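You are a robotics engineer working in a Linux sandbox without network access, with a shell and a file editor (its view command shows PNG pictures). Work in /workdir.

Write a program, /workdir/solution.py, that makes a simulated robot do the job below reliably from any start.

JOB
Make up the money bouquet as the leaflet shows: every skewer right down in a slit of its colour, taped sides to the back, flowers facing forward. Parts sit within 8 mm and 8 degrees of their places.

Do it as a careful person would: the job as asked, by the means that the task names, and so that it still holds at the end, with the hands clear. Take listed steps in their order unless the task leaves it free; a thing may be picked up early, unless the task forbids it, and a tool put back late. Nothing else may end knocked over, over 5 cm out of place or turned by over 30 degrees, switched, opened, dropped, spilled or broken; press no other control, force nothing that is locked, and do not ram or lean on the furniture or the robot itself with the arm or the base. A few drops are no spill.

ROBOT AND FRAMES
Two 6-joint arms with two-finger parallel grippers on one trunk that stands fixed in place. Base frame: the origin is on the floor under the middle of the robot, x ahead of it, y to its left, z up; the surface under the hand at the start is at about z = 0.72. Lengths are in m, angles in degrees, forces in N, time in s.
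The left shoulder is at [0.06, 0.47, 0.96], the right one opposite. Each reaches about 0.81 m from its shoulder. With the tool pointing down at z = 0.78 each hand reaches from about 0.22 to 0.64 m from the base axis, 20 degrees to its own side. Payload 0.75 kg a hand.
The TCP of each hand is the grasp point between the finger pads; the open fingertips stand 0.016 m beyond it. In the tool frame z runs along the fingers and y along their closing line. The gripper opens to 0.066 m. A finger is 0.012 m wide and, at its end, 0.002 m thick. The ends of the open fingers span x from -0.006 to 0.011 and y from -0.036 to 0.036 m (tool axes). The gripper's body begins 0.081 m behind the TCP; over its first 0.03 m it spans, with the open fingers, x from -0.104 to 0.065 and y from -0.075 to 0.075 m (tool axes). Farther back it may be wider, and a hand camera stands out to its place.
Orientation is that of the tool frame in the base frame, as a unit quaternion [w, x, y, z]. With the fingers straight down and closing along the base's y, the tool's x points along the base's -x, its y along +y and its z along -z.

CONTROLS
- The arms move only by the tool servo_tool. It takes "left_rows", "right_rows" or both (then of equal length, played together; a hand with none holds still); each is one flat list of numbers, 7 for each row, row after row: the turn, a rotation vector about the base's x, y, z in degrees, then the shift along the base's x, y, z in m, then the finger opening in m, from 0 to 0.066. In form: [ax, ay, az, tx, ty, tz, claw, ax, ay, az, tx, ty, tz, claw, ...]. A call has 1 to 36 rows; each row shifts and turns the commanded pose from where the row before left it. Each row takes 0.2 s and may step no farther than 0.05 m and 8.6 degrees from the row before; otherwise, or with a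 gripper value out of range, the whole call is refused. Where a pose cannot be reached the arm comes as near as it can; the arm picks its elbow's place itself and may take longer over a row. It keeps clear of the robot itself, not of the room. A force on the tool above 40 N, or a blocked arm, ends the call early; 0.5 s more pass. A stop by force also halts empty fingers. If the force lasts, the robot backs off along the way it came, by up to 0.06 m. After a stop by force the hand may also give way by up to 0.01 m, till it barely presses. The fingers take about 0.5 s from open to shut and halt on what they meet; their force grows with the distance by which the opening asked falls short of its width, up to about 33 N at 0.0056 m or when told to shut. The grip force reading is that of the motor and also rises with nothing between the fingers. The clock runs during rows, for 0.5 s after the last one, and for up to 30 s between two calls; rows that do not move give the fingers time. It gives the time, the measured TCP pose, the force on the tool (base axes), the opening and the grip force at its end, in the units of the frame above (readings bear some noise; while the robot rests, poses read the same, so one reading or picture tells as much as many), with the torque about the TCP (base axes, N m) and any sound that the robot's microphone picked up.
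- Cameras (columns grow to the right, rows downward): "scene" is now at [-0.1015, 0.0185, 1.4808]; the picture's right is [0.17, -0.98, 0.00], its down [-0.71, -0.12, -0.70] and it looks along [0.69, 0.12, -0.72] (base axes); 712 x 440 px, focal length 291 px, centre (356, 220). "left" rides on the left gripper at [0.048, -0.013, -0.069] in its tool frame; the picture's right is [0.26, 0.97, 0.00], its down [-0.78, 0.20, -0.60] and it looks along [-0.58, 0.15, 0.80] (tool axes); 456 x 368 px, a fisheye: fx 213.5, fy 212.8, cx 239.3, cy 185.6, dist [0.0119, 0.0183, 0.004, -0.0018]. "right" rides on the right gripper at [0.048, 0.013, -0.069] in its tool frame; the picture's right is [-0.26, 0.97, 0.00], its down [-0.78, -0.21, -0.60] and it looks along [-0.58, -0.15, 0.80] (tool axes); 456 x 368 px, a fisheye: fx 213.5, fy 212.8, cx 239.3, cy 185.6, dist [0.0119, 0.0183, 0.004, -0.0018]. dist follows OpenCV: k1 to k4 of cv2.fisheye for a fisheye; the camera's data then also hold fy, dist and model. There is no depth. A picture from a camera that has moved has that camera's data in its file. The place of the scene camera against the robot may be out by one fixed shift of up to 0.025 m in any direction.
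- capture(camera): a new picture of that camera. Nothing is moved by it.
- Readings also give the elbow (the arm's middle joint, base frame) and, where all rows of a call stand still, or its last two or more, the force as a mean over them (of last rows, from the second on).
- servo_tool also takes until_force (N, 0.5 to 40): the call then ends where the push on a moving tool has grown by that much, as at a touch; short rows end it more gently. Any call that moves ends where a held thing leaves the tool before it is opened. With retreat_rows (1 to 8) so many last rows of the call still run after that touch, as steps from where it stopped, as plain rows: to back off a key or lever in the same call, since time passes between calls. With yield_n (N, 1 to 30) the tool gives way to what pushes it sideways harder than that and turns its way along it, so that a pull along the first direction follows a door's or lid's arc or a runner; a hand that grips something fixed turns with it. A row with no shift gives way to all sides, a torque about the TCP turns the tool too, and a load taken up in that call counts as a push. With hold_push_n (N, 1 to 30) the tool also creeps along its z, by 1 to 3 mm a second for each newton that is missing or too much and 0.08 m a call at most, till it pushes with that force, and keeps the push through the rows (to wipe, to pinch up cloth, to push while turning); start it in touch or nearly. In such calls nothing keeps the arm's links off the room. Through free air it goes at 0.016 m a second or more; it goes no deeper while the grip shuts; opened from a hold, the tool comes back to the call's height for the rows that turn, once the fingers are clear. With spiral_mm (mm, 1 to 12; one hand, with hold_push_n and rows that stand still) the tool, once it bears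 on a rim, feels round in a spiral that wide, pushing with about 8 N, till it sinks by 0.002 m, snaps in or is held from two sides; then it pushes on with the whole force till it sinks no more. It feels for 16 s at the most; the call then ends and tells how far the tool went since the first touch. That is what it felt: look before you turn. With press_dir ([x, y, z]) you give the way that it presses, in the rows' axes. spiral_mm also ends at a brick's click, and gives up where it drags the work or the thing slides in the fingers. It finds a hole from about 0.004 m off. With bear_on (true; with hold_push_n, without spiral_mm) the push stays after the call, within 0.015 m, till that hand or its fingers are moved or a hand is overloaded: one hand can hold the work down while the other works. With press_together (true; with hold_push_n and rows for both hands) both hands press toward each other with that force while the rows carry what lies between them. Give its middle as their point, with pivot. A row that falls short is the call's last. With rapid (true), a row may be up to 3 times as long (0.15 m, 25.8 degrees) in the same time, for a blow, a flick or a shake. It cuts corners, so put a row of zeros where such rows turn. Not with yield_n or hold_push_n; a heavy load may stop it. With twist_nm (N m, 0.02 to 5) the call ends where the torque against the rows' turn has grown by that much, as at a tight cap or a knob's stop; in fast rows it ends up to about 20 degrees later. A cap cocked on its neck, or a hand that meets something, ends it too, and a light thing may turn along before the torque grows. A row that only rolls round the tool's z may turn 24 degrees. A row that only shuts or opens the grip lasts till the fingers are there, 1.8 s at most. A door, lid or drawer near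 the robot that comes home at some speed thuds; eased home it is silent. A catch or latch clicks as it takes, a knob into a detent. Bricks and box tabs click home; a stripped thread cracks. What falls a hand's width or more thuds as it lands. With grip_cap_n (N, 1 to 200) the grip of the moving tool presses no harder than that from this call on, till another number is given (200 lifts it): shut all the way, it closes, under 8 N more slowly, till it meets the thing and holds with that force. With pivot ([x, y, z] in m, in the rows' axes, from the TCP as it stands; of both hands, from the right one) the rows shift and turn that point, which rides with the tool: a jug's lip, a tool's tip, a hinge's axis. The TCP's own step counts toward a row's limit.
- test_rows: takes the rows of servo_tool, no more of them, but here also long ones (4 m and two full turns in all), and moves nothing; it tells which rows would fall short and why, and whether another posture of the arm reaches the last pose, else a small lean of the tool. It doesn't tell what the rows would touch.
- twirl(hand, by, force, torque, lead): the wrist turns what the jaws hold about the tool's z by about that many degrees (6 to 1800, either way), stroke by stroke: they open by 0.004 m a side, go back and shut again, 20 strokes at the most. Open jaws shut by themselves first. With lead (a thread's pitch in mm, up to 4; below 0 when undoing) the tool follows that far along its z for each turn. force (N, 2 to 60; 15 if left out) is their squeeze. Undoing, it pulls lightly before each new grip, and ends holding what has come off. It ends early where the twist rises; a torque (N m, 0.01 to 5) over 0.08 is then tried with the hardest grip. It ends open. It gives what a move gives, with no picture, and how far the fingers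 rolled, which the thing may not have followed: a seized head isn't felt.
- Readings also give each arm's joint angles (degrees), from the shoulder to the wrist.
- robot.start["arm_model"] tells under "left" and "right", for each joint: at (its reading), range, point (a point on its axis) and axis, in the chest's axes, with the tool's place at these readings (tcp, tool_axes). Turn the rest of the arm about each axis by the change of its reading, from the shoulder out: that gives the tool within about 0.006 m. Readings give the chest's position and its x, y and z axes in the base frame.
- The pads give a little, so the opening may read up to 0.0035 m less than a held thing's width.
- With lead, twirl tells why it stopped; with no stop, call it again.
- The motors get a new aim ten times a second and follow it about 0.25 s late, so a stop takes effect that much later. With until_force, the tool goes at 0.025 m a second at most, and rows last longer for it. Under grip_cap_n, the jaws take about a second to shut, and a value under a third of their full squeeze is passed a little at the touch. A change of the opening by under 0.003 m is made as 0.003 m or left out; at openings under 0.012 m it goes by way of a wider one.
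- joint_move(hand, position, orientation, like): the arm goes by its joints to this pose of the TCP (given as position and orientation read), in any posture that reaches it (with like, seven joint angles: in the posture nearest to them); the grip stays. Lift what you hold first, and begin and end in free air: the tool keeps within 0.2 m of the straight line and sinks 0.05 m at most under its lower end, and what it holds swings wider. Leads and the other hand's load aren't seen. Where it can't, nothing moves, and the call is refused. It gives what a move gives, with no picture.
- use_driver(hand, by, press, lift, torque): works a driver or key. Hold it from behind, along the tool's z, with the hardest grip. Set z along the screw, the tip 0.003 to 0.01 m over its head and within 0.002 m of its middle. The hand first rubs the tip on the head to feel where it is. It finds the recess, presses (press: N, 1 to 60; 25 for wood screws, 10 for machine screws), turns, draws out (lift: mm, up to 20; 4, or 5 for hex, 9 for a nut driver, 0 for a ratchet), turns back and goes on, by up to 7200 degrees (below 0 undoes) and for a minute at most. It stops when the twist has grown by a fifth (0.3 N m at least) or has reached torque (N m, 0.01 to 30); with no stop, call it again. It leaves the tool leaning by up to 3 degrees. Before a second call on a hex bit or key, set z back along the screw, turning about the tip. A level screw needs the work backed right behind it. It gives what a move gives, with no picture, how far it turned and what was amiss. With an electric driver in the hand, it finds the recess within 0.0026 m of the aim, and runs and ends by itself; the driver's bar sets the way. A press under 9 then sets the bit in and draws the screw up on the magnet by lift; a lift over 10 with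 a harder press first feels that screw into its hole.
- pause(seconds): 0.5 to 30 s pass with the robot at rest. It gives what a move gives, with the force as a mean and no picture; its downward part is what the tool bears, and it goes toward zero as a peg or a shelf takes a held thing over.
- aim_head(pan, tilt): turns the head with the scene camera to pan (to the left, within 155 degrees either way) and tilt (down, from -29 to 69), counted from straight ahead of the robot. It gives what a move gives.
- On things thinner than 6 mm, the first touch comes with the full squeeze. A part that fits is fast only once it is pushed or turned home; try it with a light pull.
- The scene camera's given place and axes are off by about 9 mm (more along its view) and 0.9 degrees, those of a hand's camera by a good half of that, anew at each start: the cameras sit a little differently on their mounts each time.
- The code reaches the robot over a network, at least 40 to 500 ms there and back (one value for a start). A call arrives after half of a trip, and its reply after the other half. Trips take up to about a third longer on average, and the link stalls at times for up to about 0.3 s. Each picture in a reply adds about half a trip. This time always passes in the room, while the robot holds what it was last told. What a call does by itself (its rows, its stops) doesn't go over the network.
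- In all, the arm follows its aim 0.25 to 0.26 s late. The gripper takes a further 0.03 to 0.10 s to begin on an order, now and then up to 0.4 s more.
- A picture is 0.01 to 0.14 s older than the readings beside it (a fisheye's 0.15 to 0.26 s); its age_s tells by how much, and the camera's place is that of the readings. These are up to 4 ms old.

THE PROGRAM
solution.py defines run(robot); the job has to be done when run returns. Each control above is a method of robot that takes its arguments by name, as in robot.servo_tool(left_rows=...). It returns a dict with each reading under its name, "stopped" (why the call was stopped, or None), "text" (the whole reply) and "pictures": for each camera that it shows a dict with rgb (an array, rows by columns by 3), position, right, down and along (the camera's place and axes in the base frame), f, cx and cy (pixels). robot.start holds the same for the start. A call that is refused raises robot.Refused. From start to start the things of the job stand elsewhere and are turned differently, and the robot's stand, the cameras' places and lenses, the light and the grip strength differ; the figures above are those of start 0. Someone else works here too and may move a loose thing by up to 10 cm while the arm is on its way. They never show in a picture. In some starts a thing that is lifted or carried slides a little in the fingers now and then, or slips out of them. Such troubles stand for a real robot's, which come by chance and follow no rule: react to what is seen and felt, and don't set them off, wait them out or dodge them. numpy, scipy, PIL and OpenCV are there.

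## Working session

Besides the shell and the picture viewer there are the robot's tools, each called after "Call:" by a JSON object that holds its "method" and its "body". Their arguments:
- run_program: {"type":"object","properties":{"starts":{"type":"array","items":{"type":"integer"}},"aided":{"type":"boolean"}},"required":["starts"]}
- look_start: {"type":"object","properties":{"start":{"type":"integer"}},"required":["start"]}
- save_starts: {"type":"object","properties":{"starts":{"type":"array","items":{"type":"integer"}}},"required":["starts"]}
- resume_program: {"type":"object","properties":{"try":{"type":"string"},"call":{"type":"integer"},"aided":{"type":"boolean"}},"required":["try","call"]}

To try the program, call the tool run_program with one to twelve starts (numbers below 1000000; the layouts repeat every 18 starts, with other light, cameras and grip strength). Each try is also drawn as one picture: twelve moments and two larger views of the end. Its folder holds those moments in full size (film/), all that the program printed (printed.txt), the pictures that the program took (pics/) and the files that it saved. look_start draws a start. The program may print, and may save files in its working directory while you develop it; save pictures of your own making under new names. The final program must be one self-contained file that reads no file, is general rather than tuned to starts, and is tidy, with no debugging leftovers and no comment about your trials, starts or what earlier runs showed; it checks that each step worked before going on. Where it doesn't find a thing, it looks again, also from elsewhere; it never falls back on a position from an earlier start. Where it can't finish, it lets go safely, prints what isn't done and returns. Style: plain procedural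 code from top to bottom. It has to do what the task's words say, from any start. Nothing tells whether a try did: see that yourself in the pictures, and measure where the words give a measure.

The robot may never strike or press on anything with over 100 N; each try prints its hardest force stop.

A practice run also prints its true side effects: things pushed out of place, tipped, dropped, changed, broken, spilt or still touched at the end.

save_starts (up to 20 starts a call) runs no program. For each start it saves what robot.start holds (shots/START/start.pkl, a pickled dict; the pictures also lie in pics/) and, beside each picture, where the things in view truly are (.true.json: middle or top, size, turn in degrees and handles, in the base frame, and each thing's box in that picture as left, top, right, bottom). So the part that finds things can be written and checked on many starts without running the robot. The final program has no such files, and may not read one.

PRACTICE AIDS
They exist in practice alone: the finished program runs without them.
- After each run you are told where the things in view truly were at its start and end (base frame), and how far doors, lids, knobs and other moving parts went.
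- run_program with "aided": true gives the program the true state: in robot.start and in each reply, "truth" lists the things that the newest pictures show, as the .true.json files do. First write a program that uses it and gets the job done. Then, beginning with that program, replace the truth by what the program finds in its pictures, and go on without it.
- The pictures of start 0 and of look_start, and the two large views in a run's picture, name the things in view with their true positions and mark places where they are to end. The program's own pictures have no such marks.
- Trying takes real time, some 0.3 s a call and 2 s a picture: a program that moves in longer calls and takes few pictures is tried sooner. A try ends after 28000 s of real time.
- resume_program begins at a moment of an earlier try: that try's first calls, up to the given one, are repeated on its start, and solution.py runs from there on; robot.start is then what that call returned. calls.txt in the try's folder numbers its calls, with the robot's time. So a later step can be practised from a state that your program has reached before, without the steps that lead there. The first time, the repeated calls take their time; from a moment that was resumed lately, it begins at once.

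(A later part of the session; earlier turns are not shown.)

```bash
cd /workdir && cat src/c_plate.py src/d_room.py
```

```text
# ---------------------------------------------------------------- the marked plate

# The plate's frame has its origin in the yellow slit, x to the back and y to the left.
# Each slit: colour, x and y in mm, lean to the back and lean to the left in degrees.
SLITS = [('pink', 35.4, 0, 14, 0), ('pink', 27.8, 21.1, 12.5, 15.5), ('pink', 27.8, -21.1, 12.5, -15.5),
         ('pink', 20.2, 42.1, 11.5, 30), ('pink', 20.2, -42.1, 11.5, -30),
         ('yellow', 0, 0, 0, 0), ('green', -1.15, 36, 0, 22), ('purple', -1.15, -36, 0, -22),
         ('black', -24.4, -15.95, -19, -8.8), ('blue', -24.3, 11.9, -18, 6),
         ('red', -22.4, 38.85, -17.5, 36), ('orange', -22.4, -38.85, -17.5, -36)]
PAINT = {'pink': (224, 106, 160), 'green': (59, 134, 71), 'yellow': (222, 199, 48), 'purple': (139, 79, 185),
         'red': (212, 54, 52), 'blue': (77, 139, 215), 'black': (59, 56, 59), 'orange': (236, 147, 57),
         'white': (220, 220, 220), 'wrap': (140, 180, 195)}
MARK_HALF = np.array([0.0055, 0.0085])
PLATE_HEIGHT = 0.80


def mark_edges():
    """Points on the straight edges of the marks, with outward normals and the colour step across them."""
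    points, normals, steps = [], [], []
    for colour, x, y, back, left in SLITS:
        side = np.sign(left) if abs(left) > 8 else 0
        spots = [(sx * MARK_HALF[0], v, sx, 0) for sx in (-1, 1) for v in np.linspace(-0.0055, 0.0055, 5)
                 if side * v < 1e-4 and not (sx < 0 and colour == 'blue' and v > 0.001)]
        spots += [(u, sy * MARK_HALF[1], 0, sy) for sy in (-1, 1) for u in (-0.0025, 0, 0.0025) if side * sy <= 0]
        for u, v, nx, ny in spots:
            points.append((x / 1000 + u, y / 1000 + v, 0))
            normals.append((nx, ny, 0))
            steps.append(np.log((np.array(PAINT[colour]) + 15) / 235))
    return np.array(points), np.array(normals, float), np.array(steps)


EDGE_POINTS, EDGE_NORMALS, EDGE_STEPS = mark_edges()


def level_grid(half_x, half_y, cell):
    """Points of a level plane, laid out as a map with the back at the top."""
    x, y = np.meshgrid(np.arange(half_x, -half_x - 1e-9, -cell), np.arange(half_y, -half_y - 1e-9, -cell), indexing='ij')
    return np.stack([x, y, 0 * x], -1)


def plate_drawing(cell):
    G = level_grid(0.046, 0.062, cell)
    image = np.empty(G.shape, np.float32)
    image[:] = PAINT['wrap']
    image[((G[..., 0] - 0.004) / 0.042) ** 4 + (G[..., 1] / 0.056) ** 4 < 1] = PAINT['white']
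    for colour, x, y, _, left in SLITS:
        d = G[..., :2] - (x / 1000, y / 1000)
        image[np.all(abs(d) < MARK_HALF, -1)] = PAINT[colour]
        image[np.all(abs(d - (0, left * 1.3e-4)) < (0.003, 0.005 + abs(left) * 6e-5), -1)] = 55
    return image


def colour_contrast(image):
    return np.dstack([image[..., 0] - image[..., 1], image[..., 1] - image[..., 2], 0.5 * image.mean(2)])


def match_plate(pic, plate, reach, cell=0.001, scales=(0.84, 0.92, 1, 1.09, 1.18), yaws=range(-12, 13, 4)):
    """Search the picture for the plate within reach of a guess; gives the match's quality and the plate's frame."""
    drawing = colour_contrast(cv2.GaussianBlur(plate_drawing(cell), (0, 0), 1.2))
    G, eye, best = level_grid(0.046 + reach, 0.062 + reach, cell), pic['camera'][:3, 3], (-1, plate)
    for scale, yaw in product(scales, yaws):
        guess = frame(plate[:3, :3] @ spin(2, yaw), eye + (plate[:3, 3] - eye) * scale)
        view = colour_contrast(sample(pic['image'], project(pic, apply(guess, G))))
        _, quality, _, (col, row) = cv2.minMaxLoc(cv2.matchTemplate(view, drawing, cv2.TM_CCOEFF_NORMED))
        if quality > best[0]:
            best = quality, guess @ frame(p=(reach - row * cell, reach - col * cell, 0))
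    return best


def find_edges(pic, camera, reach):
    """Look across each mark edge, up to reach pixels; gives edge pixels, their normals and which were found."""
    at = project(pic, EDGE_POINTS, camera)
    along = unit(project(pic, EDGE_POINTS + 0.001 * np.cross(UP, EDGE_NORMALS), camera) - at)
    across = along[:, ::-1] * (1, -1)
    across *= np.sign(((project(pic, EDGE_POINTS + 0.001 * EDGE_NORMALS, camera) - at) * across).sum(1))[:, None]
    s = np.arange(-reach - 2, reach + 2.1, 0.5)
    profile = sample(pic['image'], at[:, None] + s[:, None] * across[:, None])
    step = np.log((profile[:, :-8] + 15) / (profile[:, 8:] + 15))
    score = (step * unit(EDGE_STEPS)[:, None]).sum(2)
    alike = score / (norm(step) + 1e-6)
    outside = profile[:, 8:] / (profile[:, 8:].mean(2, keepdims=True) + 1)
    white = np.median(outside[:, -1], 0)
    score = np.where((alike > 0.93) & (norm(outside - white) < 0.2), score / norm(EDGE_STEPS)[:, None], 0)
    best, index = (score * (1 - 0.3 * (s[4:-4] / reach) ** 2)).argmax(1), np.arange(len(at))
    window = best[:, None] + np.arange(9)
    rise = np.maximum(np.diff((profile[index[:, None], window] * -EDGE_STEPS[:, None]).sum(2), axis=1), 0) ** 2
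    offset = (rise * (s[window[:, 1:]] - 0.25)).sum(1) / (rise.sum(1) + 1e-9)
    return at + offset[:, None] * across, across, (score[index, best] > 0.4) & (score[index, best] < 1.8)


def fit_plate(pic, camera, doubt, reaches):
    """Refine the camera's pose in the plate's frame on the marks' edges.

    doubt is the guess's spread in radians and metres. Gives the pose, what the picture alone tells
    about it (an information matrix) and the number of edges that agree.
    """
    prior, x = np.diag(np.repeat(1 / np.array(doubt) ** 2, 3)), np.zeros(6)
    for reach in reaches:
        pixels, across, found = find_edges(pic, camera @ nudge(x), reach)
        for _ in range(4):
            miss = [((project(pic, EDGE_POINTS, camera @ nudge(x + d)) - pixels) * across).sum(1)
                    for d in np.vstack([np.zeros(6), 1e-5 * np.eye(6)])]
            J, miss = (np.array(miss[1:]) - miss[0]).T / 1e-5, miss[0]
            spread = 0.15 * reach + 0.05
            weight = found / (1 + (miss / spread) ** 2) / spread ** 2
            information = J.T @ (J * weight[:, None])
            x -= np.linalg.solve(information + prior, J.T @ (miss * weight) + prior @ x)
    return camera @ nudge(x), information, int((found & (abs(miss) < 0.5)).sum())


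def tool_pose(hand, motors):
    return forward(hand, motors + W['offset'][hand])


def camera_in_tool(hand):
    return W['mount'][hand] @ nudge(W['mount_error'][hand])


def note_view(hand, motors, camera, information):
    """Keep a measured camera pose (in the plate's frame) for the calibration."""
    spread = np.linalg.inv(information + 1e-3 * np.eye(6)) * 2 + np.diag(np.repeat([0.004, 0.0003], 3) ** 2)
    W['views'].append((hand, motors, camera, np.linalg.cholesky(np.linalg.inv(spread)).T))


def calibrate():
    """Fit each arm's joint offsets and camera mount, and the plate's place, to all views of the plate."""
    def unpack(x):
        for i, hand in enumerate(HANDS):
            W['offset'][hand], W['mount_error'][hand] = x[12 * i:12 * i + 6], x[12 * i + 6:12 * i + 12]
        W['plate'] = frame(turn(2, x[27]), x[24:27])

    def misfit(x):
        unpack(x)
        parts = [(x - expected) / spread]
        for hand, (motors, seen, weights) in views.items():
            R, tcp = links(hand, motors + W['offset'][hand])[:2]
            tools = np.tile(np.eye(4), (len(R), 1, 1))
            tools[:, :3, :3], tools[:, :3, 3] = R, tcp
            D = seen @ inverse(W['plate']) @ tools @ camera_in_tool(hand)
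            parts.append(np.einsum('nij,nj->ni', weights, np.c_[rotvec(D[:, :3, :3]), D[:, :3, 3]]).ravel())
        return np.concatenate(parts)

    views = {}
    for hand in HANDS:
        own = [(motors, inverse(camera), weights) for h, motors, camera, weights in W['views'] if h == hand]
        if own:
            views[hand] = [np.array(column) for column in zip(*own)]
    plate = W['plate']
    start = np.r_[np.concatenate([np.r_[W['offset'][h], W['mount_error'][h]] for h in HANDS]),
                  plate[:3, 3], np.arctan2(plate[1, 0], plate[0, 0])]
    expected = np.r_[np.zeros(24), plate[:2, 3], PLATE_HEIGHT, start[27]]
    spread = np.r_[np.tile(np.repeat([0.04, 0.006, 0.0035], [6, 3, 3]), 2), 0.05, 0.05, 0.01, 0.1]
    fit = least_squares(misfit, start, x_scale=0.01, loss='soft_l1', f_scale=2, max_nfev=15)
    unpack(fit.x)
    return fit


# ---------------------------------------------------------------- what stands in the way

# A part's frame has its origin at the skewer's point, z up the skewer and x towards the taped side.
# Each kind: its slit's colour, then length, start of the body, the body's width and its thickness.
KINDS = {'note': ('pink', 0.246, 0.094, 0.065, 0.004), 'wafers': ('yellow', 0.189, 0.092, 0.05, 0.015),
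         'crackers': ('green', 0.167, 0.094, 0.05, 0.015), 'sweet': ('purple', 0.185, 0.094, 0.036, 0.015),
         'owl': ('black', 0.145, 0.062, 0.031, 0.004), 'greeting': ('blue', 0.132, 0.074, 0.058, 0.004),
         'red daisy': ('red', 0.12, 0.08, 0.04, 0.016), 'orange daisy': ('orange', 0.12, 0.08, 0.04, 0.016)}
STICK_HALF = np.array([0.0012, 0.003])
SLIT_DEPTH, RACK_DEPTH = 0.036, 0.029
TABLE_DROP, RACK_DROP = 0.08, 0.045
WRAP_RIM = np.array([(160, 0, 204), (152, 41, 194), (143, 83, 179), (138, 138, 174), (129, 168, 168), (105, 182, 137),
                     (81, 196, 107), (66, 208, 92), (50, 192, 79), (22, 167, 56), (0, 161, 50), (-19, 147, 46),
                     (-34, 125, 37), (-47, 82, 20), (-57, 50, 16), (-59, 0, 12)]) / 1000


def wrap_points():
    """The wrap's paper, which runs from the plate's edge out to its rim."""
    rim = np.array([np.interp(np.linspace(0, 15, 91), range(16), column) for column in WRAP_RIM.T]).T
    way = unit(rim * (1, 0.75, 0))
    edge = way / (((way[:, :1] / 0.042) ** 4 + (way[:, 1:2] / 0.057) ** 4) ** 0.25) + (0.004, 0, 0)
    half = np.concatenate([np.linspace(a, b, int(norm(b - a) / 0.005) + 2) for a, b in zip(edge, rim)])
    return np.vstack([half, half * (1, -1, 1)])


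WRAP = cKDTree(wrap_points())


def box(T, low, high):
    return T @ frame(p=np.add(low, high) / 2), np.subtract(high, low) / 2


def part_boxes(kind, T):
    _, length, body, width, thickness = KINDS[kind]
    return [box(T, (*-STICK_HALF, 0), (*STICK_HALF, body)),
            box(T, (STICK_HALF[0] - thickness, -width / 2, body), (STICK_HALF[0], width / 2, length))]


def part_balls(kind, T):
    """Balls (x, y, z, radius) that fill a part."""
    _, length, body, width, thickness = KINDS[kind]
    r = thickness / 2 + 0.002
    balls = [(0, 0, z, 0.003) for z in np.arange(0.003, body, 0.014)]
    balls += [(STICK_HALF[0] - thickness / 2, y, z, r) for y in np.linspace(r - width / 2, width / 2 - r, int(width / 0.02) + 2)
              for z in np.linspace(body + r, length - r, int((length - body) / 0.02) + 2)]
    return np.c_[apply(T, np.array(balls)[:, :3]), np.array(balls)[:, 3]]


def hand_balls(hand, claw):
    """Balls that fill the gripper, in the tool's frame."""
    balls = []
    for z, low, high, r in ((15, -3, 10, 2.2), (8, -5.5, 11.5, 3.4), (0, -8, 13, 4.8), (-10, -12.5, 16, 7),
                            (-21, -17, 19, 9), (-33, -23, 23, 12), (-49, -29, 32, 16), (-68, -24, 24, 16)):
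        balls += [(x, side * (claw * 500 + r), z, r) for side in (-1, 1)
                  for x in np.linspace(low + r, high - r, 3 if z > -30 else 2)]
    balls += [(x, y, -88, 15) for x in (-9, 9) for y in np.linspace(-63, 63, 6)]
    balls += [(54, -13 * SIDE[hand], -80, 16), (34, -13 * SIDE[hand], -86, 11), (-55, 0, -122, 15), (0, 0, -122, 37),
              (0, 0, -158, 37)] + [(x, y, -117, 20) for x in (-84, -103) for y in (-6, 6)]
    return np.array(balls) / 1000


def arm_balls(hand, q, claw, load=None):
    """Centres and radii of the balls that fill an arm, and what it holds, at each of some postures."""
    R, tcp, wrist, elbow, crook = links(hand, np.atleast_2d(q))
    balls = hand_balls(hand, claw) if load is None else np.vstack([hand_balls(hand, claw), load])
    arm = [wrist + (elbow - wrist) * t for t in np.linspace(0, 1, 7)]
    arm += [crook + (shoulder(hand) - crook) * t for t in (0, 0.2, 0.4)]
    centres = np.concatenate([np.stack(arm, 1), balls[:, :3] @ R.transpose(0, 2, 1) + tcp[:, None]], 1)
    return centres, np.r_[0.045, np.full(5, 0.042), np.full(4, 0.05), balls[:, 3]]


def held(hand):
    return next((part for part in W['parts'] if part['hand'] == hand), None)


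def pose_of(part):
    return tool(part['hand']) @ part['hold'] if part['hand'] else part['pose']


def load_of(hand):
    part = held(hand)
    return part and part_balls(part['kind'], part['hold'])


def furniture():
    """Boxes for the robot's deck and posts, the table, the foot in its cradle, and all that is behind and beside."""
    plate, base = W['plate'], np.eye(4)
    boxes = [box(base, (-1, -1, 0), (0.17, 1, 0.83)), box(base, (-0.3, -0.15, 0), (0.03, 0.15, 1.7)),
             box(plate, (-1, -2, -1), (1, 2, -TABLE_DROP)), box(plate, (-0.04, -0.06, -0.1), (0.048, 0.06, 0)),
             box(plate, (-0.07, -0.094, -0.1), (0.07, 0.094, -0.02)), box(plate, (0.245, -0.26, -0.1), (1, 2, 0.42))]
    boxes += [box(frame(p=shoulder(hand)), (-0.06, -0.06, -0.2), (0.06, 0.06, 0)) for hand in HANDS]
    return boxes + W['racks']


def surroundings(hand=None, without=None, extra=()):
    """The obstacles: the furniture, the parts but for one and, for a hand, the other arm with what it holds."""
    boxes = furniture() + list(extra)
    for part in W['parts']:
        if part is not without and (not part['hand'] or hand and part['hand'] != hand):
            boxes += part_boxes(part['kind'], pose_of(part))
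    return obstacles(boxes, hand and arm_balls(OTHER[hand], joints(OTHER[hand]), W['reply'][OTHER[hand] + '_opening']), True)


def obstacles(boxes, arm=None, wrap=False):
    frames = np.array([inverse(T)[:3] for T, _ in boxes]).transpose(1, 0, 2).reshape(-1, 4)
    return np.float32(frames.T), np.float32([half for _, half in boxes]).T.ravel(), arm, wrap


def distance(points, scene):
    """How far points are from the nearest obstacle (at least as far as 0.1 m is told as 0.1 m)."""
    frames, halves, arm, wrap = scene
    flat = np.float32(points).reshape(-1, 3)
    outside = np.maximum(abs(flat @ frames[:3] + frames[3]) - halves, 0) ** 2
    d = np.minimum(np.sqrt(outside.reshape(len(flat), 3, -1).sum(1).min(1)), 0.1)
    if wrap:
        d = np.minimum(d, WRAP.query(apply(inverse(W['plate']), flat), distance_upper_bound=0.075)[0])
    if arm is not None:
        d = np.minimum(d, (cdist(flat, arm[0][0]) - arm[1]).min(1))
    return d.reshape(np.shape(points)[:-1])


def clearance(hand, q, scene, claw, load=None):
    centres, radii = arm_balls(hand, q, claw, load)
    return (distance(centres, scene) - radii).min(1)


def hand_clearance(hand, poses, scene, claw):
    balls = hand_balls(hand, claw)
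    return (distance(np.array([apply(T, balls[:, :3]) for T in poses]), scene) - balls[:, 3]).min()


# ---------------------------------------------------------------- finding a way

JOINT_REACH = np.array([0.55, 0.55, 0.45, 0.18, 0.25, 0.12])


def find_path(hand, goal, margin=0.025):
    """Postures that lead to the goal clear of all obstacles; None if no way is found."""
    start, scene, claw, load = joints(hand), surroundings(hand), W['reply'][hand + '_opening'], load_of(hand)
    at_ends = clearance(hand, [start, goal], scene, claw, load)

    def free(q):
        room = np.minimum(*[c + 0.2 * np.maximum(norm((q - end) * JOINT_REACH) - 0.01, 0) - 0.002
                            for c, end in zip(at_ends, (start, goal))])
        return clearance(hand, q, scene, claw, load) > np.minimum(room, margin)

    def passable(a, b):
        q = np.linspace(a, b, int(norm((b - a) * JOINT_REACH) / 0.012) + 3)
        return free(q[2::5]).all() and free(q).all()

    nodes = [start, goal]
    for q in (start, goal):
        T = forward(hand, q)
        for step in (0.06 * UP, 0.15 * UP, -0.06 * T[:3, 2], (-0.06, 0, 0.03), (-0.1, 0, 0.12), 0.1 * (UP - T[:3, 2])):
            nodes.append(posture(hand, shifted(T, step), np.sign(q[4])))
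    nodes, known = [q for q in nodes if q is not None], {}
    for spread in (0.12, 0.25, 0.4, 0.6):
        extra = start + (goal - start) * RANDOM.random((120, 1)) + RANDOM.normal(size=(120, 6)) * spread * (1, 1, 1, 1.5, 1.5, 1.5)
        extra = extra[in_range(hand, extra) & (links(hand, extra)[1][:, 0] > 0.15)]
        nodes += list(extra[free(extra)][:45]) if len(extra) else []
        Q = np.array(nodes)
        cost = norm((Q[:, None] - Q) * JOINT_REACH) + 0.03
        for (i, j), good in known.items():
            cost[i, j] = cost[j, i] = cost[i, j] * good
        for _ in range(120):
            before = dijkstra(cost, indices=1, return_predecessors=True)[1]
            if before[0] < 0:
                break
            way = [0]
            while way[-1] != 1:
                way.append(before[way[-1]])
            for i, j in zip(way, way[1:]):
                if (i, j) not in known:
                    known[i, j] = passable(Q[i], Q[j])
                if not known[i, j]:
                    cost[i, j] = cost[j, i] = 0
                    break
            else:
                return list(Q[way])
    return None


def run_path(hand, path):
    """Follow a path by rows, but go by the joints where the wrist is nearly straight."""
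    stops = []
    for a, b in zip(path, path[1:]):
        bend_a, bend_b = a[4] - W['offset'][hand][4], b[4] - W['offset'][hand][4]
        if bend_a * bend_b < 0 or abs(bend_a) < 0.7 * LEAST_BEND:
            enter, leave = (np.array([-1, 1]) * np.sign(bend_b) * LEAST_BEND - bend_a) / (bend_b - bend_a)
            if not follow(hand, stops + [a + (b - a) * max(enter, 0)], learn=0):
                return False
            for share in np.linspace(max(enter, 0), leave, int(abs(b - a).max() * (leave - max(enter, 0)) / 0.8) + 2)[1:]:
                if not by_joints(hand, a + (b - a) * share):
                    return False
            stops = []
        stops += [b, b]
    return follow(hand, stops[:-1])


def travel(hand, goal):
    """Take the arm to a posture round the obstacles."""
    for margin in (0.025, 0.015, 0.012):
        path = find_path(hand, goal, margin)
        if path and run_path(hand, path) and abs(joints(hand) - goal).max() < 0.1:
            return
    raise Trouble('no free way for the %s arm' % hand)
```

```bash
cd /workdir && cat src/e_route.py src/f_look.py
```

```text
# ---------------------------------------------------------------- choosing grasps

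def grasps(kind):
    """Ways to take a part: the tool's pose in the part's frame, the opening to come with, and a style.

    'front' and 'edge' pinch the skewer's edges, 'face' pinches the body's faces.
    """
    _, length, body, width, thickness = KINDS[kind]
    found, own_body = [], obstacles(part_boxes(kind, np.eye(4))[1:])
    for height in np.arange(body - 0.012, 0.015, -0.005):
        for heading, pitch, roll in product((0, 180), range(-60, 61, 10), (0, 180)):
            style = 'front' if heading == roll == 0 and pitch >= 10 and height > 0.04 else 'edge'
            if style == 'edge' and (pitch % 20 or round((body - 0.012 - height) / 0.005) % 2):
                continue
            G = frame(aimed(heading, pitch, roll), (0, 0, height)) @ frame(p=(0, 0, -0.005))
            if hand_clearance('left', [G], own_body, 0.006) > 0.003:
                found.append({'G': G, 'claw': 0.022, 'style': style, 'height': height})
    for height in np.linspace(length - 0.02, body + 0.02, int((length - body) / 0.045) + 1):
        for angle, roll in product(range(-30, 211, 15), (0, 180)):
            R = aimed(90, angle, roll)
            if abs(R[2, 2]) < 0.75 or height > length - 0.04:
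                spot = STICK_HALF[0] - thickness / 2, -R[1, 2] * max(width / 2 - 0.02, 0), height
                found.append({'G': frame(R, spot) @ frame(p=(0, 0, -0.005)), 'claw': thickness + 0.022, 'style': 'face',
                              'height': height})
    return found


def backed(T, by):
    return T @ frame(p=(0, 0, -by))


def raised(T, by):
    return T @ frame(p=(0, 0, by))


def strain(hand, q):
    """How awkward a posture is: near the end of a joint's range, stretched, or with a nearly straight wrist."""
    motor = q - W['offset'][hand]
    slack = np.r_[motor - JOINT_LOW, JOINT_HIGH - motor, abs(motor[4]) - LEAST_BEND]
    return np.maximum(0.2 - slack, 0).sum() * 3 + max(0.8 - q[2], 0)


def manage(hand, poses, scene, claw, least):
    """The arm's best way through some tool poses: a cost and the first posture, or None."""
    ways = []
    for bend in (1, -1):
        path = []
        for T in poses:
            path.append(posture(hand, T, bend))
            if path[-1] is None:
                break
        if path[-1] is not None and abs(np.diff(path, axis=0)).max(initial=0) < 1:
            room = clearance(hand, path, scene, claw).min()
            if room > least:
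                ways.append((max(strain(hand, q) for q in path) + 0.002 / (room - least + 0.002), path[0]))
    return min(ways, key=first, default=None)


def first(entry):
    return entry[0]


def slit_frame(slit):
    _, x, y, back, left = SLITS[slit]
    return W['plate'] @ frame(spin(1, back) @ spin(0, -left), (x / 1000, y / 1000, 0))


def before_slit(slit):
    """Where a part waits before it goes to its slit."""
    return shifted(raised(slit_frame(slit), 0.03), W['plate'][:3, 0] * -0.02)


def loose(kind, grasp):
    """The opening at which the fingers just let go."""
    return 0.014 if grasp['style'] != 'face' else KINDS[kind][4] + 0.009


def way_in(part, slit, hand, grasp, scene):
    """Cost, waiting posture and the depth to which this grasp can put the part into the slit; or None."""
    S, G, claw = slit_frame(slit), grasp['G'], loose(part['kind'], grasp)
    for depth in (0.038, 0.034, 0.03, 0.026, 0.022, 0.018):
        low = raised(S, -depth) @ G
        if hand_clearance(hand, [low, backed(low, 0.02)], scene, claw) > 0.002:
            way = manage(hand, [before_slit(slit) @ G, S @ G, low, backed(low, 0.05)], scene, claw, 0.0015)
            return way and (way[0] + 50 * (0.038 - depth) + 4 * grasp['height'], way[1], depth)
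    return None


def ways_in(part, slit):
    scene, ways = surroundings(without=part), []
    for hand, grasp in product(HANDS, W['grasps'][part['kind']]):
        way = way_in(part, slit, hand, grasp, scene)
        if way:
            ways.append((way[0], hand, grasp))
    return sorted(ways, key=first)


def lift_of(part):
    """The move that frees a part: out of its slit along the skewer, else straight up."""
    return part['pose'][:3, 2] * (part['sunk'] + 0.018) if part['sunk'] else UP * 0.045


def way_out(part, hand, grasp, scene):
    T = part['pose'] @ grasp['G']
    if hand_clearance(hand, [T, backed(T, 0.025)], scene, grasp['claw']) < 0.001:
        return None
    return manage(hand, [backed(T, 0.055), backed(T, 0.025), T, shifted(T, lift_of(part))], scene, grasp['claw'], 0.001)


def ways_out(part):
    scene, ways = surroundings(without=part), []
    for hand, grasp in product(HANDS, W['grasps'][part['kind']]):
        way = way_out(part, hand, grasp, scene)
        if way:
            ways.append((way[0], hand, grasp))
    return sorted(ways, key=first)


def hands_apart(giver, gives, takes):
    """The least gap between the hands while one grasp gives way to another."""
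    gaps = []
    for out, come in ((0, 0), (0, 0.03), (0, 0.06), (0.03, 0), (0.06, 0)):
        a, b = hand_balls(giver, gives['claw']), hand_balls(OTHER[giver], takes['claw'])
        d = cdist(apply(backed(gives['G'], out), a[:, :3]), apply(backed(takes['G'], come), b[:, :3]))
        gaps.append((d - a[:, 3:] - b[:, 3]).min())
    return min(gaps)


def meeting(part, giver, gives, takes, tries=250):
    """A place over the table to pass a part on: a cost, the part's pose, the giver's and the taker's posture."""
    taker, scene, best = OTHER[giver], surroundings(without=part), None
    balls, middle = part_balls(part['kind'], np.eye(4)), frame(p=(0, 0, -KINDS[part['kind']][1] / 2))
    for attempt in range(tries):
        if best and attempt % 2:
            H = best[1] @ nudge(RANDOM.normal(size=6) * np.repeat([0.15, 0.015], 3))
        else:
            hand, G = (giver, gives['G']) if attempt % 4 else (taker, takes['G'])
            R = aimed(-SIDE[hand] * RANDOM.uniform(0, 90), RANDOM.uniform(-10, 80), RANDOM.uniform(-180, 180)) @ G[:3, :3].T
            H = frame(R, RANDOM.uniform((0.27, -0.15, 0.87), (0.5, 0.15, 1.08))) @ middle
        give, take = H @ gives['G'], H @ takes['G']
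        a = manage(giver, [give, backed(give, 0.06)], scene, gives['claw'], 0.02)
        b = a and manage(taker, [backed(take, 0.06), take], scene, takes['claw'], 0.02)
        if not b or (distance(apply(H, balls[:, :3]), scene) - balls[:, 3]).min() < 0.025:
            continue
        centre = apply(inverse(W['plate']) @ H, -middle[:3, 3])
        cost = a[0] + b[0] + 3 * max(centre[2] - 0.1, 0) + 5 * max(-0.13 - centre[0], 0) + 0.2 * (1 - H[2, 2])
        if best is None or cost < best[0]:
            arms = [arm_balls(hand, q, 0.04) for hand, q in ((giver, a[1]), (taker, posture(taker, take, np.sign(b[1][4]))))]
            gaps = cdist(arms[0][0][0], arms[1][0][0]) - arms[0][1][:, None] - arms[1][1]
            if min(gaps[:10].min(), gaps[:, :10].min()) > 0.03:
                best = cost, H, a[1], b[1]
    return best


PASS_COST = 0.8


def onward(part, slit, hand, grasp, ins, twice):
    """The cheapest way from a grasp into the slit: its cost, and the grasps by which the part is passed on."""
    way = way_in(part, slit, hand, grasp, surroundings(without=part))
    options = [(way[0], [])] if way else []
    for cost, takes in [(cost, takes) for cost, h, takes in ins if h != hand][:20]:
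        apart = hands_apart(hand, grasp, takes)
        if apart > 0.007:
            options.append((cost + PASS_COST + 0.002 / apart, [takes]))
    own = [(cost, takes) for cost, h, takes in ins if h == hand][:4]
    if twice and own and min(options, key=first, default=[9])[0] > own[0][0] + 2 * PASS_COST:
        for between in W['grasps'][part['kind']][::3]:
            there = hands_apart(hand, grasp, between)
            for cost, takes in own if there > 0.01 else ():
                back = hands_apart(OTHER[hand], between, takes)
                if back > 0.01:
                    options.append((cost + 2 * PASS_COST + 0.004 / there + 0.004 / back, [between, takes]))
    return sorted(options, key=first)


def workable(part, hand, chain):
    """Whether there is a place for each passing on in a chain of grasps."""
    for gives, takes in zip(chain, chain[1:]):
        if not meeting(part, hand, gives, takes, 100):
            return False
        hand = OTHER[hand]
    return True


def best_pick(part, slit, ins):
    """The cost, hand and grasp with which to pick a part up for a slit; or None."""
    outs, options = ways_out(part), []
    for twice, count in ((False, 60), (True, 3)):
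        for hand in HANDS:
            for cost, _, grasp in [way for way in outs if way[1] == hand][:count]:
                options += [(cost + more, hand, [grasp] + chain) for more, chain in onward(part, slit, hand, grasp, ins, twice)[:3]]
    return next(((cost, hand, chain) for cost, hand, chain in sorted(options, key=first)[:15] if workable(part, hand, chain)), None)


# ---------------------------------------------------------------- looking

def around(centre, near, far, count=350):
    """Places for a camera round a point, mostly above it."""
    ways = unit(RANDOM.normal(size=(count, 3)) + (-0.4, 0, 0.5))
    return centre + ways * RANDOM.uniform(near, far, (count, 1))


def in_sight(hand, q, targets, scene):
    """Which of the targets the hand's camera sees at posture q."""
    camera = forward(hand, q) @ camera_in_tool(hand)
    ways, far = unit(targets - camera[:3, 3]), norm(targets - camera[:3, 3])
    steps = np.minimum(np.arange(0.022, far.max(), 0.006), far[:, None] - 0.012)
    line = camera[:3, 3] + ways[:, None] * steps[..., None]
    fingers = hand_balls(hand, W['reply'][hand + '_opening'])[:42]
    own = cdist(line[:, :20].reshape(-1, 3), apply(forward(hand, q), fingers[:, :3])) - fingers[:, 3]
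    return ((distance(line, scene).min(1) > 0.003) & (own.reshape(len(line), -1).min(1) > 0.001)
            & (ways @ camera[:3, 2] > 0.7))


def viewpoints(hand, targets, eyes, rate, sight, room=0.02):
    """Postures, best first, from which the hand's camera sees the targets; rate(q, eye) gives their cost."""
    centre, mount, options = targets.mean(0), camera_in_tool(hand)[:3, 3], []
    for eye in np.repeat(eyes, 3, 0):
        x, y, z = unit(centre - eye)
        R = aimed(np.degrees(np.arctan2(y, x)), -np.degrees(np.arcsin(z)), RANDOM.uniform(-180, 180))
        R = R @ spin(1, RANDOM.uniform(-5, 20))
        for bend in (1, -1):
            q = posture(hand, frame(R, eye - R @ mount), bend)
            if q is not None:
                options.append((rate(q, eye) + strain(hand, q), q))
    options, scene, seen = sorted(options, key=first), surroundings(hand), []
    for cost, q in options:
        if len(seen) >= 12 or seen and cost > min(seen, key=first)[0]:
            break
        if clearance(hand, q, scene, W['reply'][hand + '_opening'])[0] > room:
            share = in_sight(hand, q, targets, sight).mean()
            if share > 0.45:
                seen.append((cost + 3 * (1 - share), q))
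    return [q for _, q in sorted(seen, key=first)]


def look(hand, targets, eyes, rate, sight=None, room=0.02):
    """Go to a good viewpoint and take a picture; None if there is none."""
    for q in viewpoints(hand, targets, eyes, rate, sight or surroundings(hand), room)[:2]:
        try:
            travel(hand, q)
        except Trouble:
            continue
        play(hand, [])
        return picture(hand)
    return None


def effort(hand, q):
    return norm((q - joints(hand)) * JOINT_REACH)


def park(hand):
    """Take a hand out of the other's way."""
    place = np.array([0.3, 0.46 * SIDE[hand], 1.13])
    if norm(tool(hand)[:3, 3] - place) > 0.06:
        options = [posture(hand, frame(aimed(-heading * SIDE[hand], pitch, roll), place), bend) for heading, pitch, roll, bend
                   in product((-30, 0, 30, 60), (0, 30, 60), range(-180, 180, 45), (1, -1))]
        travel(hand, min((q for q in options if q is not None), key=lambda q: effort(hand, q) + strain(hand, q)))


def plate_targets():
    return apply(W['plate'], [(x, y, 0.004) for x in (-0.025, 0, 0.03) for y in (-0.04, 0, 0.04)])


def sight_plate(pic, reach=0.0):
    """Measure a hand camera's pose against the plate, searching within reach first; None if it is not seen well."""
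    plate, doubt, reaches = W['plate'], (0.01, 0.002), (4, 3, 2, 1.5)
    if reach:
        quality, plate = match_plate(pic, plate, reach)
        if quality < 0.4:
            return None
        doubt, reaches = (0.1, 0.02), (8, 6, 4, 3, 2, 1.5, 1.5)
    camera, information, count = fit_plate(pic, inverse(plate) @ pic['camera'], doubt, reaches)
    return (camera, information, count) if count > (70 if reach else 30) else None


def learn_from(pic, sighting):
    note_view(pic['name'], pic['motors'], *sighting[:2])
    spots = [(0.016, y, 0) for y in (-0.02, 0, 0.02)] + [(x, y, 0) for x in (-0.012, 0) for y in (-0.018, 0.018)]
    white = np.median(sample(pic['image'], project(pic, spots, sighting[0])), 0)
    if white.max() < 245:
        W['whites'][pic['name']].append(white / white.mean())


def find_plate():
    """A first guess of the plate's place, from the head's camera."""
    for pan, tilt in ((0, 48), (-25, 45), (25, 45), (0, 30)):
        take_reply(W['robot'].aim_head(pan=pan, tilt=tilt))
        play('left', [], rest=2)
        quality, plate = match_plate(picture('scene'), frame(p=(0.5, 0, PLATE_HEIGHT)), 0.35, 0.002, (1,), range(-20, 21, 5))
        if quality > 0.6:
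            return plate
    raise Trouble('the wrapped foot is not in sight')


def unexplored(height):
    """Boxes for the table's sides, as long as it is not known what stands there."""
    return [box(W['plate'], (-0.25, -1, -0.1), (0.3, 1, height))] + [
        box(W['plate'], (-0.22, y, -0.1), (0.3, y + 0.8, 0.18)) for y in (-0.97, 0.17)]


def learn_the_arms():
    """View the plate from many postures, first from safely high, and calibrate the arms on it; gives the pictures."""
    pictures = []
    for height, near, far, count in ((0.24, 0.3, 0.42, 2), (-0.01, 0.13, 0.3, 7)):
        for hand in HANDS:
            park(OTHER[hand])
            for _ in range(count):
                W['racks'] = []
                sight, W['racks'] = surroundings(hand), unexplored(height)
                done = np.array([joints(hand)] + [motors for h, motors, _, _ in W['views'] if h == hand])
                eyes = around(W['plate'][:3, 3], near, far)
                pic = look(hand, plate_targets(), eyes[unit(eyes - W['plate'][:3, 3])[:, 2] > 0.5],
                           lambda q, eye: 3 * norm(eye - W['plate'][:3, 3]) - 0.4 * norm((done - q) * (2, 2, 2, 1, 1, 1)).min(),
                           sight, 0.03)
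                sighting = pic and sight_plate(pic, 0.12 if len(done) < 3 else 0.04)
                if sighting:
                    learn_from(pic, sighting)
                    calibrate()
                    pictures.append(pic)
    if min(sum(view[0] == hand for view in W['views']) for hand in HANDS) < 4:
        raise Trouble('the plate could not be seen well enough')
    return pictures


def survey_pictures():
    """Pictures of both sides of the table, from the front, from between the racks and from above."""
    pictures, zones = [], W['racks']
    for hand in HANDS[::-1]:
        park(OTHER[hand])
        side = np.array([1, SIDE[hand], 1])
        targets = apply(W['plate'], [side * (x, 0.26, 0) for x in (-0.15, -0.1, -0.05, 0, 0.05)])
        for wish in ((-0.2, 0.02, 0.08), (-0.1, 0.05, 0.14), (-0.25, 0.14, 0.16), (-0.22, 0.33, 0.3), (-0.02, 0.46, 0.28)):
            wish, W['racks'] = apply(W['plate'], side * wish), []
            sight, W['racks'] = surroundings(hand), zones
            pictures.append(look(hand, targets, wish + RANDOM.normal(size=(300, 3)) * 0.05,
                                 lambda q, eye: 10 * norm(eye - wish) + 0.3 * effort(hand, q), sight))
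    return [pic for pic in pictures if pic]
```

```bash
cd /workdir && cat src/g_stick.py src/i_handle.py
```

```text
# ---------------------------------------------------------------- measuring a skewer

def chroma(pic, colours):
    """Red over green and green over blue, as logarithms, with the camera's colour cast taken out."""
    whites = W['whites'].get(pic['name'])
    level = np.log(colours / (np.median(whites, 0) if whites else 1) + 8)
    return level[..., 0] - level[..., 1], level[..., 1] - level[..., 2]


def like_stick(pic, colours, kind):
    """How much colours are like a bamboo skewer's, or a daisy's stem's (0 to 1)."""
    a, b = chroma(pic, colours)
    if 'daisy' in kind:
        return np.exp(-((a + 0.24) / 0.17) ** 2 - ((b - 0.58) / 0.3) ** 2)
    return np.exp(-((a - 0.21) / 0.17) ** 2 - ((b - a - 0.32) / 0.2) ** 2)


def ridge(like, half, flank):
    """By how much a stripe of this half width (in columns) stands out from both its flanks."""
    u = np.arange(-int(half + flank) - 1, int(half + flank) + 2)
    inner = np.clip(half + 0.5 - abs(u), 0, 1)
    outer = np.clip(half + flank + 0.5 - abs(u), 0, 1) - inner
    mean = [ndimage.correlate1d(like, w / w.sum(), axis=-1, mode='nearest') for w in (inner, outer * (u < 0), outer * (u > 0))]
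    return mean[0] - np.maximum(mean[1], mean[2])


def stick_end(like, s, near, reach, sign):
    """Where, within reach of near, the stick's colour begins (sign 1) or ends (-1) along the line; None if unclear."""
    inside, outside = [np.mean([np.roll(like, -way * k) for k in range(1, count)], 0) for way, count in ((sign, 14), (-sign, 8))]
    step = np.where(abs(s - near) < reach, inside - outside, 0)
    best = step.argmax()
    return s[best] if step[best] > 0.3 and outside[best] < 0.4 * inside[best] else None


def find_stick(pic, T, kind, span, reach, swing):
    """Find a skewer near where pose T puts it, up to reach aside and swing (radians) askew.

    span is the stretch of it that may be in view. Gives rays to two points of its middle line and, if that is
    seen, to its point; or None if it is not found.
    """
    eye, cell, middle = pic['camera'][:3, 3], 0.0003, np.mean(span)
    across = unit(np.cross(T[:3, 2], apply(T, (0, 0, middle)) - eye))
    s, u = np.arange(-reach - 0.01, span[1] + 0.01, 0.0006), np.arange(-1, 1, cell)
    u = u[abs(u) < reach + swing * np.ptp(span) / 2 + 0.007]

    def point(s, u):
        return T[:3, 3] + np.multiply.outer(s, T[:3, 2]) + np.multiply.outer(u, across)

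    pixel = norm(point(middle, 0) - eye) / pic['f']
    half = max(abs(across @ T[:3, :2]) @ STICK_HALF, pixel)
    colours = sample(pic['image'], project(pic, point(*np.meshgrid(s, u, indexing='ij'))))
    like = like_stick(pic, colours, kind)
    if half < 2 * pixel:
        # A thin stick is blurred with what is behind it.
        crisp = np.maximum(2.2 * colours - 1.2 * ndimage.gaussian_filter1d(colours, 1.5 * pixel / cell, axis=1), 0)
        like = np.maximum(like, like_stick(pic, ndimage.gaussian_filter1d(crisp, 2, axis=0), kind))
    stripes = np.float32(np.maximum(ridge(like, half / cell, max(0.002, 2 * pixel) / cell), 0))
    rows, best = (s > span[0]) & (s < span[1]), (0, 0, 0)
    for slope in np.arange(-swing, swing + 1e-9, 0.005):
        columns = np.arange(len(u)) + (slope * (s[rows] - middle) / cell)[:, None]
        score = sample(stripes, np.stack(np.broadcast_arrays(columns, np.flatnonzero(rows)[:, None]), -1)).mean(0)
        score *= (abs(u) < reach) * (1 - 0.3 * (u / reach) ** 2) * (1 - 0.2 * (slope / swing) ** 2)
        best = max(best, (score.max(), u[score.argmax()], slope))
    line = best[1] + best[2] * (s - middle)
    path = np.stack([(line - u[0]) / cell, np.arange(len(s))], -1)
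    strength = sample(stripes, path) * rows
    if (strength > 0.15).sum() * 0.0006 < min(0.016, 0.6 * np.ptp(span)):
        return None
    marks = list(np.interp((0.12, 0.88), np.cumsum(strength) / strength.sum(), s))
    end = stick_end(sample(np.float32(like), path), s, 0, reach + 0.002, 1)
    if end is not None and span[0] < 0.01:
        marks.append(end)
    return [unit(point(at, np.interp(at, s, line)) - eye) for at in marks]


def fit_stick(kind, T, sightings, shift, swing):
    """The pose near T that agrees best with sightings (eye, rays), and how uncertain it is across and along."""
    pivot = frame(p=(0, 0, KINDS[kind][2] / 2))
    seen = [(eye, way, k == 2) for eye, ways in sightings for k, way in enumerate(ways)]

    def posed(x):
        return T @ pivot @ nudge([x[0], x[1], 0, *x[2:]]) @ inverse(pivot)

    def misfit(x):
        P, misses = inverse(posed(x)), list(x / np.repeat([swing, shift], [2, 3]))
        for eye, way, is_point in seen:
            eye, way = apply(P, eye), P[:3, :3] @ way
            flat, error = norm(way[:2]), 0.0002 + 0.0015 * norm(eye - pivot[:3, 3])
            if is_point:
                misses.append((eye[2] - way[2] * (eye[:2] @ way[:2]) / flat ** 2 - 0.0008) * flat / 1.5 / error)
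            else:
                misses.append((eye[0] * way[1] - eye[1] * way[0]) / flat / error)
        return np.array(misses)

    while True:
        fit = least_squares(misfit, np.zeros(5), x_scale=[0.02, 0.02, 0.001, 0.001, 0.001], loss='soft_l1', f_scale=1.5)
        if abs(fit.fun[5:]).max(initial=0) < 3.5:
            break
        del seen[abs(fit.fun[5:]).argmax()]
    spread = np.linalg.inv(fit.jac.T @ fit.jac + 1e-6 * np.eye(5))
    return posed(fit.x), np.sqrt(np.linalg.eigvalsh(spread[2:4, 2:4])[-1]), np.sqrt(spread[4, 4])


def bare_span(part):
    """The stretch of a part's skewer that is neither in a slit nor behind the body."""
    return part['sunk'] + 0.005, KINDS[part['kind']][2] - (0.02 if 'daisy' in part['kind'] else 0.002)


def view_stick(part, hand, earlier, extra=()):
    """Take a picture of a part's skewer, from another side than the earlier ones (places of the eye)."""
    T, (low, high) = pose_of(part), bare_span(part)
    targets = apply(T, [(0, 0, s) for s in np.linspace(low - 0.003, min(high, low + 0.05), 6)])
    centre = targets.mean(0)
    sides = [unit(np.cross(T[:3, 2], eye - centre)) for eye in earlier]

    def rate(q, eye):
        side = np.cross(T[:3, 2], unit(eye - centre))
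        return (0.8 * effort(hand, q) + 6 * norm(eye - centre) + 3 * max(0.8 - side @ side, 0)
                + 2.5 * max([(unit(side) @ other) ** 2 for other in sides], default=0))

    sight = surroundings(hand, without=part, extra=part_boxes(part['kind'], T)[1:])
    return look(hand, np.vstack([targets, *extra]), around(centre, 0.11, 0.26), rate, sight)


def examine(part, hand, shift, swing, by_plate=False):
    """Measure a part's pose with a hand's camera, and the holder's if it helps; False if it is not where expected."""
    guess, eyes, sightings, missed = pose_of(part), [], [], 0
    for turn_ in range(-1 if part['hand'] else 0, 5):
        if turn_ < 0:
            pic = picture(part['hand'])
        else:
            pic = view_stick(part, hand, eyes, [plate_targets()[1::2]] if by_plate else ())
            if pic is None:
                return False
            if by_plate:
                set_by_plate(pic)
        ways = find_stick(pic, guess, part['kind'], bare_span(part), 3 * shift, 3 * swing)
        if ways or turn_ >= 0:
            eyes.append(pic['camera'][:3, 3])
        if not ways:
            missed += turn_ >= 0
            if missed > 2:
                return False
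            continue
        sightings.append((pic['camera'][:3, 3], ways))
        T, across, along = fit_stick(part['kind'], guess, sightings, shift, swing)
        if across < 0.001 and (along < 0.0015 or part['sunk']):
            set_pose(part, T)
            return True
    return False


def set_by_plate(pic):
    """Take a camera's pose from the plate in its picture, where that is well seen."""
    sighting = sight_plate(pic)
    if sighting:
        pic['camera'] = W['plate'] @ sighting[0]
    return sighting


def set_pose(part, T):
    if part['hand']:
        part['hold'] = inverse(tool(part['hand'])) @ T
    part['pose'] = T


# ---------------------------------------------------------------- handling

GENTLE_GRIP = 10


def close_on(part, hand, grasp):
    """Come up to a part along the fingers and take hold of it."""
    T, thickness = pose_of(part) @ grasp['G'], KINDS[part['kind']][4]
    if not glide(hand, backed(T, 0.028)) or norm(home_in(hand, T, T[:3, 2], (0.022, 0.014, 0.006))) > 0.004:
        raise Trouble('the hand met something')
    before, soft = pose_of(part), grasp['style'] == 'face' and thickness > 0.01
    grip(hand, 0.0, grip_cap_n=GENTLE_GRIP if soft else 200)
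    opening = grip(hand, 0.0)
    if opening < (0.006 if soft else 0.0015 if grasp['style'] != 'face' else -1):
        raise Trouble('the fingers closed on nothing')
    # The pads square the part up and centre it between them.
    hold = inverse(tool(hand)) @ before
    axis = 0 if grasp['style'] == 'face' else 1
    squared = nudge([*np.cross(hold[:3, axis], (0, np.sign(hold[1, axis]), 0)), 0, 0, 0])[:3, :3] @ hold[:3, :3]
    spot = (grasp['G'] @ frame(p=(0, 0, 0.005)))[:3, 3]
    return frame(squared, apply(hold, spot) * (1, 0, 1) - squared @ spot)


def pick_up(part, hand, grasp):
    grip(hand, grasp['claw'], grip_cap_n=200)
    way = way_out(part, hand, grasp, surroundings(without=part))
    if not way:
        raise Trouble('the grasp is out of reach')
    travel(hand, way[1])
    hold, lift = close_on(part, hand, grasp), lift_of(part)
    T, force = tool(hand), 2.5 * unit(lift) * bool(part['sunk'])
    part.update(hand=hand, hold=hold, grasp=grasp, sunk=0)
    if not glide(hand, shifted(T, lift), 0.006, learn=0, force=force) or (tool(hand)[:3, 3] - T[:3, 3]) @ unit(lift) < 0.03:
        raise Trouble('the skewer sticks')


def as_held(part):
    return dict(part['grasp'], G=inverse(part['hold']))


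def let_go(hand, opening, by):
    """Open the fingers and draw them back."""
    grip(hand, opening, grip_cap_n=200)
    glide(hand, backed(tool(hand), by), learn=0.3)


def pass_on(part, takes):
    """Pass a part to the other hand, which is to take it by this grasp."""
    giver, taker = part['hand'], OTHER[part['hand']]
    place = meeting(part, giver, as_held(part), takes)
    if not place:
        raise Trouble('no place to pass it on')
    park(taker)
    travel(giver, place[2])
    grip(taker, takes['claw'], grip_cap_n=200)
    if not examine(part, taker, 0.005, 0.06):
        raise Trouble('it is not in the hand as expected')
    T = pose_of(part) @ takes['G']
    way = manage(taker, [backed(T, 0.06), T], surroundings(without=part), takes['claw'], 0.01)
    if not way:
        raise Trouble('the grasp is out of reach')
    travel(taker, way[1])
    hold, opening = close_on(part, taker, takes), part['grasp']['claw']
    part.update(hand=taker, hold=hold, grasp=takes)
    let_go(giver, opening, 0.06)
    park(giver)


def tip_in(slit, part):
    """The skewer's point in the slit's frame."""
    return (inverse(slit_frame(slit)) @ pose_of(part))[:3, 3]


def over(part, slit, height):
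    """The tool's pose that puts a held skewer in line with a slit, its point this high above the mouth."""
    return raised(slit_frame(slit), height) @ inverse(part['hold'])


SEARCH = [(0, 0)] * 4 + [(1.8, 0), (-1.8, 0), (-1, 3), (1.5, 3), (1.5, -3), (-1.5, -3), (-3.5, 0), (3.5, 0)]


def enter(part, slit):
    """Lower the point into the slit's mouth, feeling about under a light push; False if it stays outside."""
    hand, S = part['hand'], slit_frame(slit)
    glide(hand, over(part, slit, 0.02))
    home_in(hand, over(part, slit, 0.006), -S[:3, 2], (0.008,), part['hold'][:3, 3], 0.0015)
    pic = picture(OTHER[hand])
    ways = set_by_plate(pic) and find_stick(pic, pose_of(part), part['kind'], bare_span(part), 0.005, 0.06)
    if ways:
        set_pose(part, fit_stick(part['kind'], pose_of(part), [(pic['camera'][:3, 3], ways)], 0.0015, 0.02)[0])
    home_in(hand, over(part, slit, 0.003), -S[:3, 2], (), part['hold'][:3, 3])
    tip = tip_in(slit, part)
    aim = tip[2]
    for spot in np.array(SEARCH) / 1000:
        down = np.clip(aim - tip[2] + 0.006, 0, 0.003)
        creep(hand, S[:3, :3] @ (*0.9 * (spot - tip[:2]), -down))
        aim, tip = aim - down, tip_in(slit, part)
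        if tip[2] < -0.0045:
            return True
    return False


def put_in(part, slit):
    hand, S = part['hand'], slit_frame(slit)
    way = way_in(part, slit, hand, as_held(part), surroundings(without=part))
    if not way:
        raise Trouble('the slit is out of reach')
    park(OTHER[hand])
    travel(hand, way[1])
    for attempt in range(4):
        if not examine(part, OTHER[hand], 0.004, 0.05, by_plate=True):
            raise Trouble('it is not in the hand as expected')
        if enter(part, slit):
            break
        glide(hand, over(part, slit, 0.03), learn=0)
    else:
        raise Trouble('the skewer does not find its slit')
    seat(part, slit, way[2])
```

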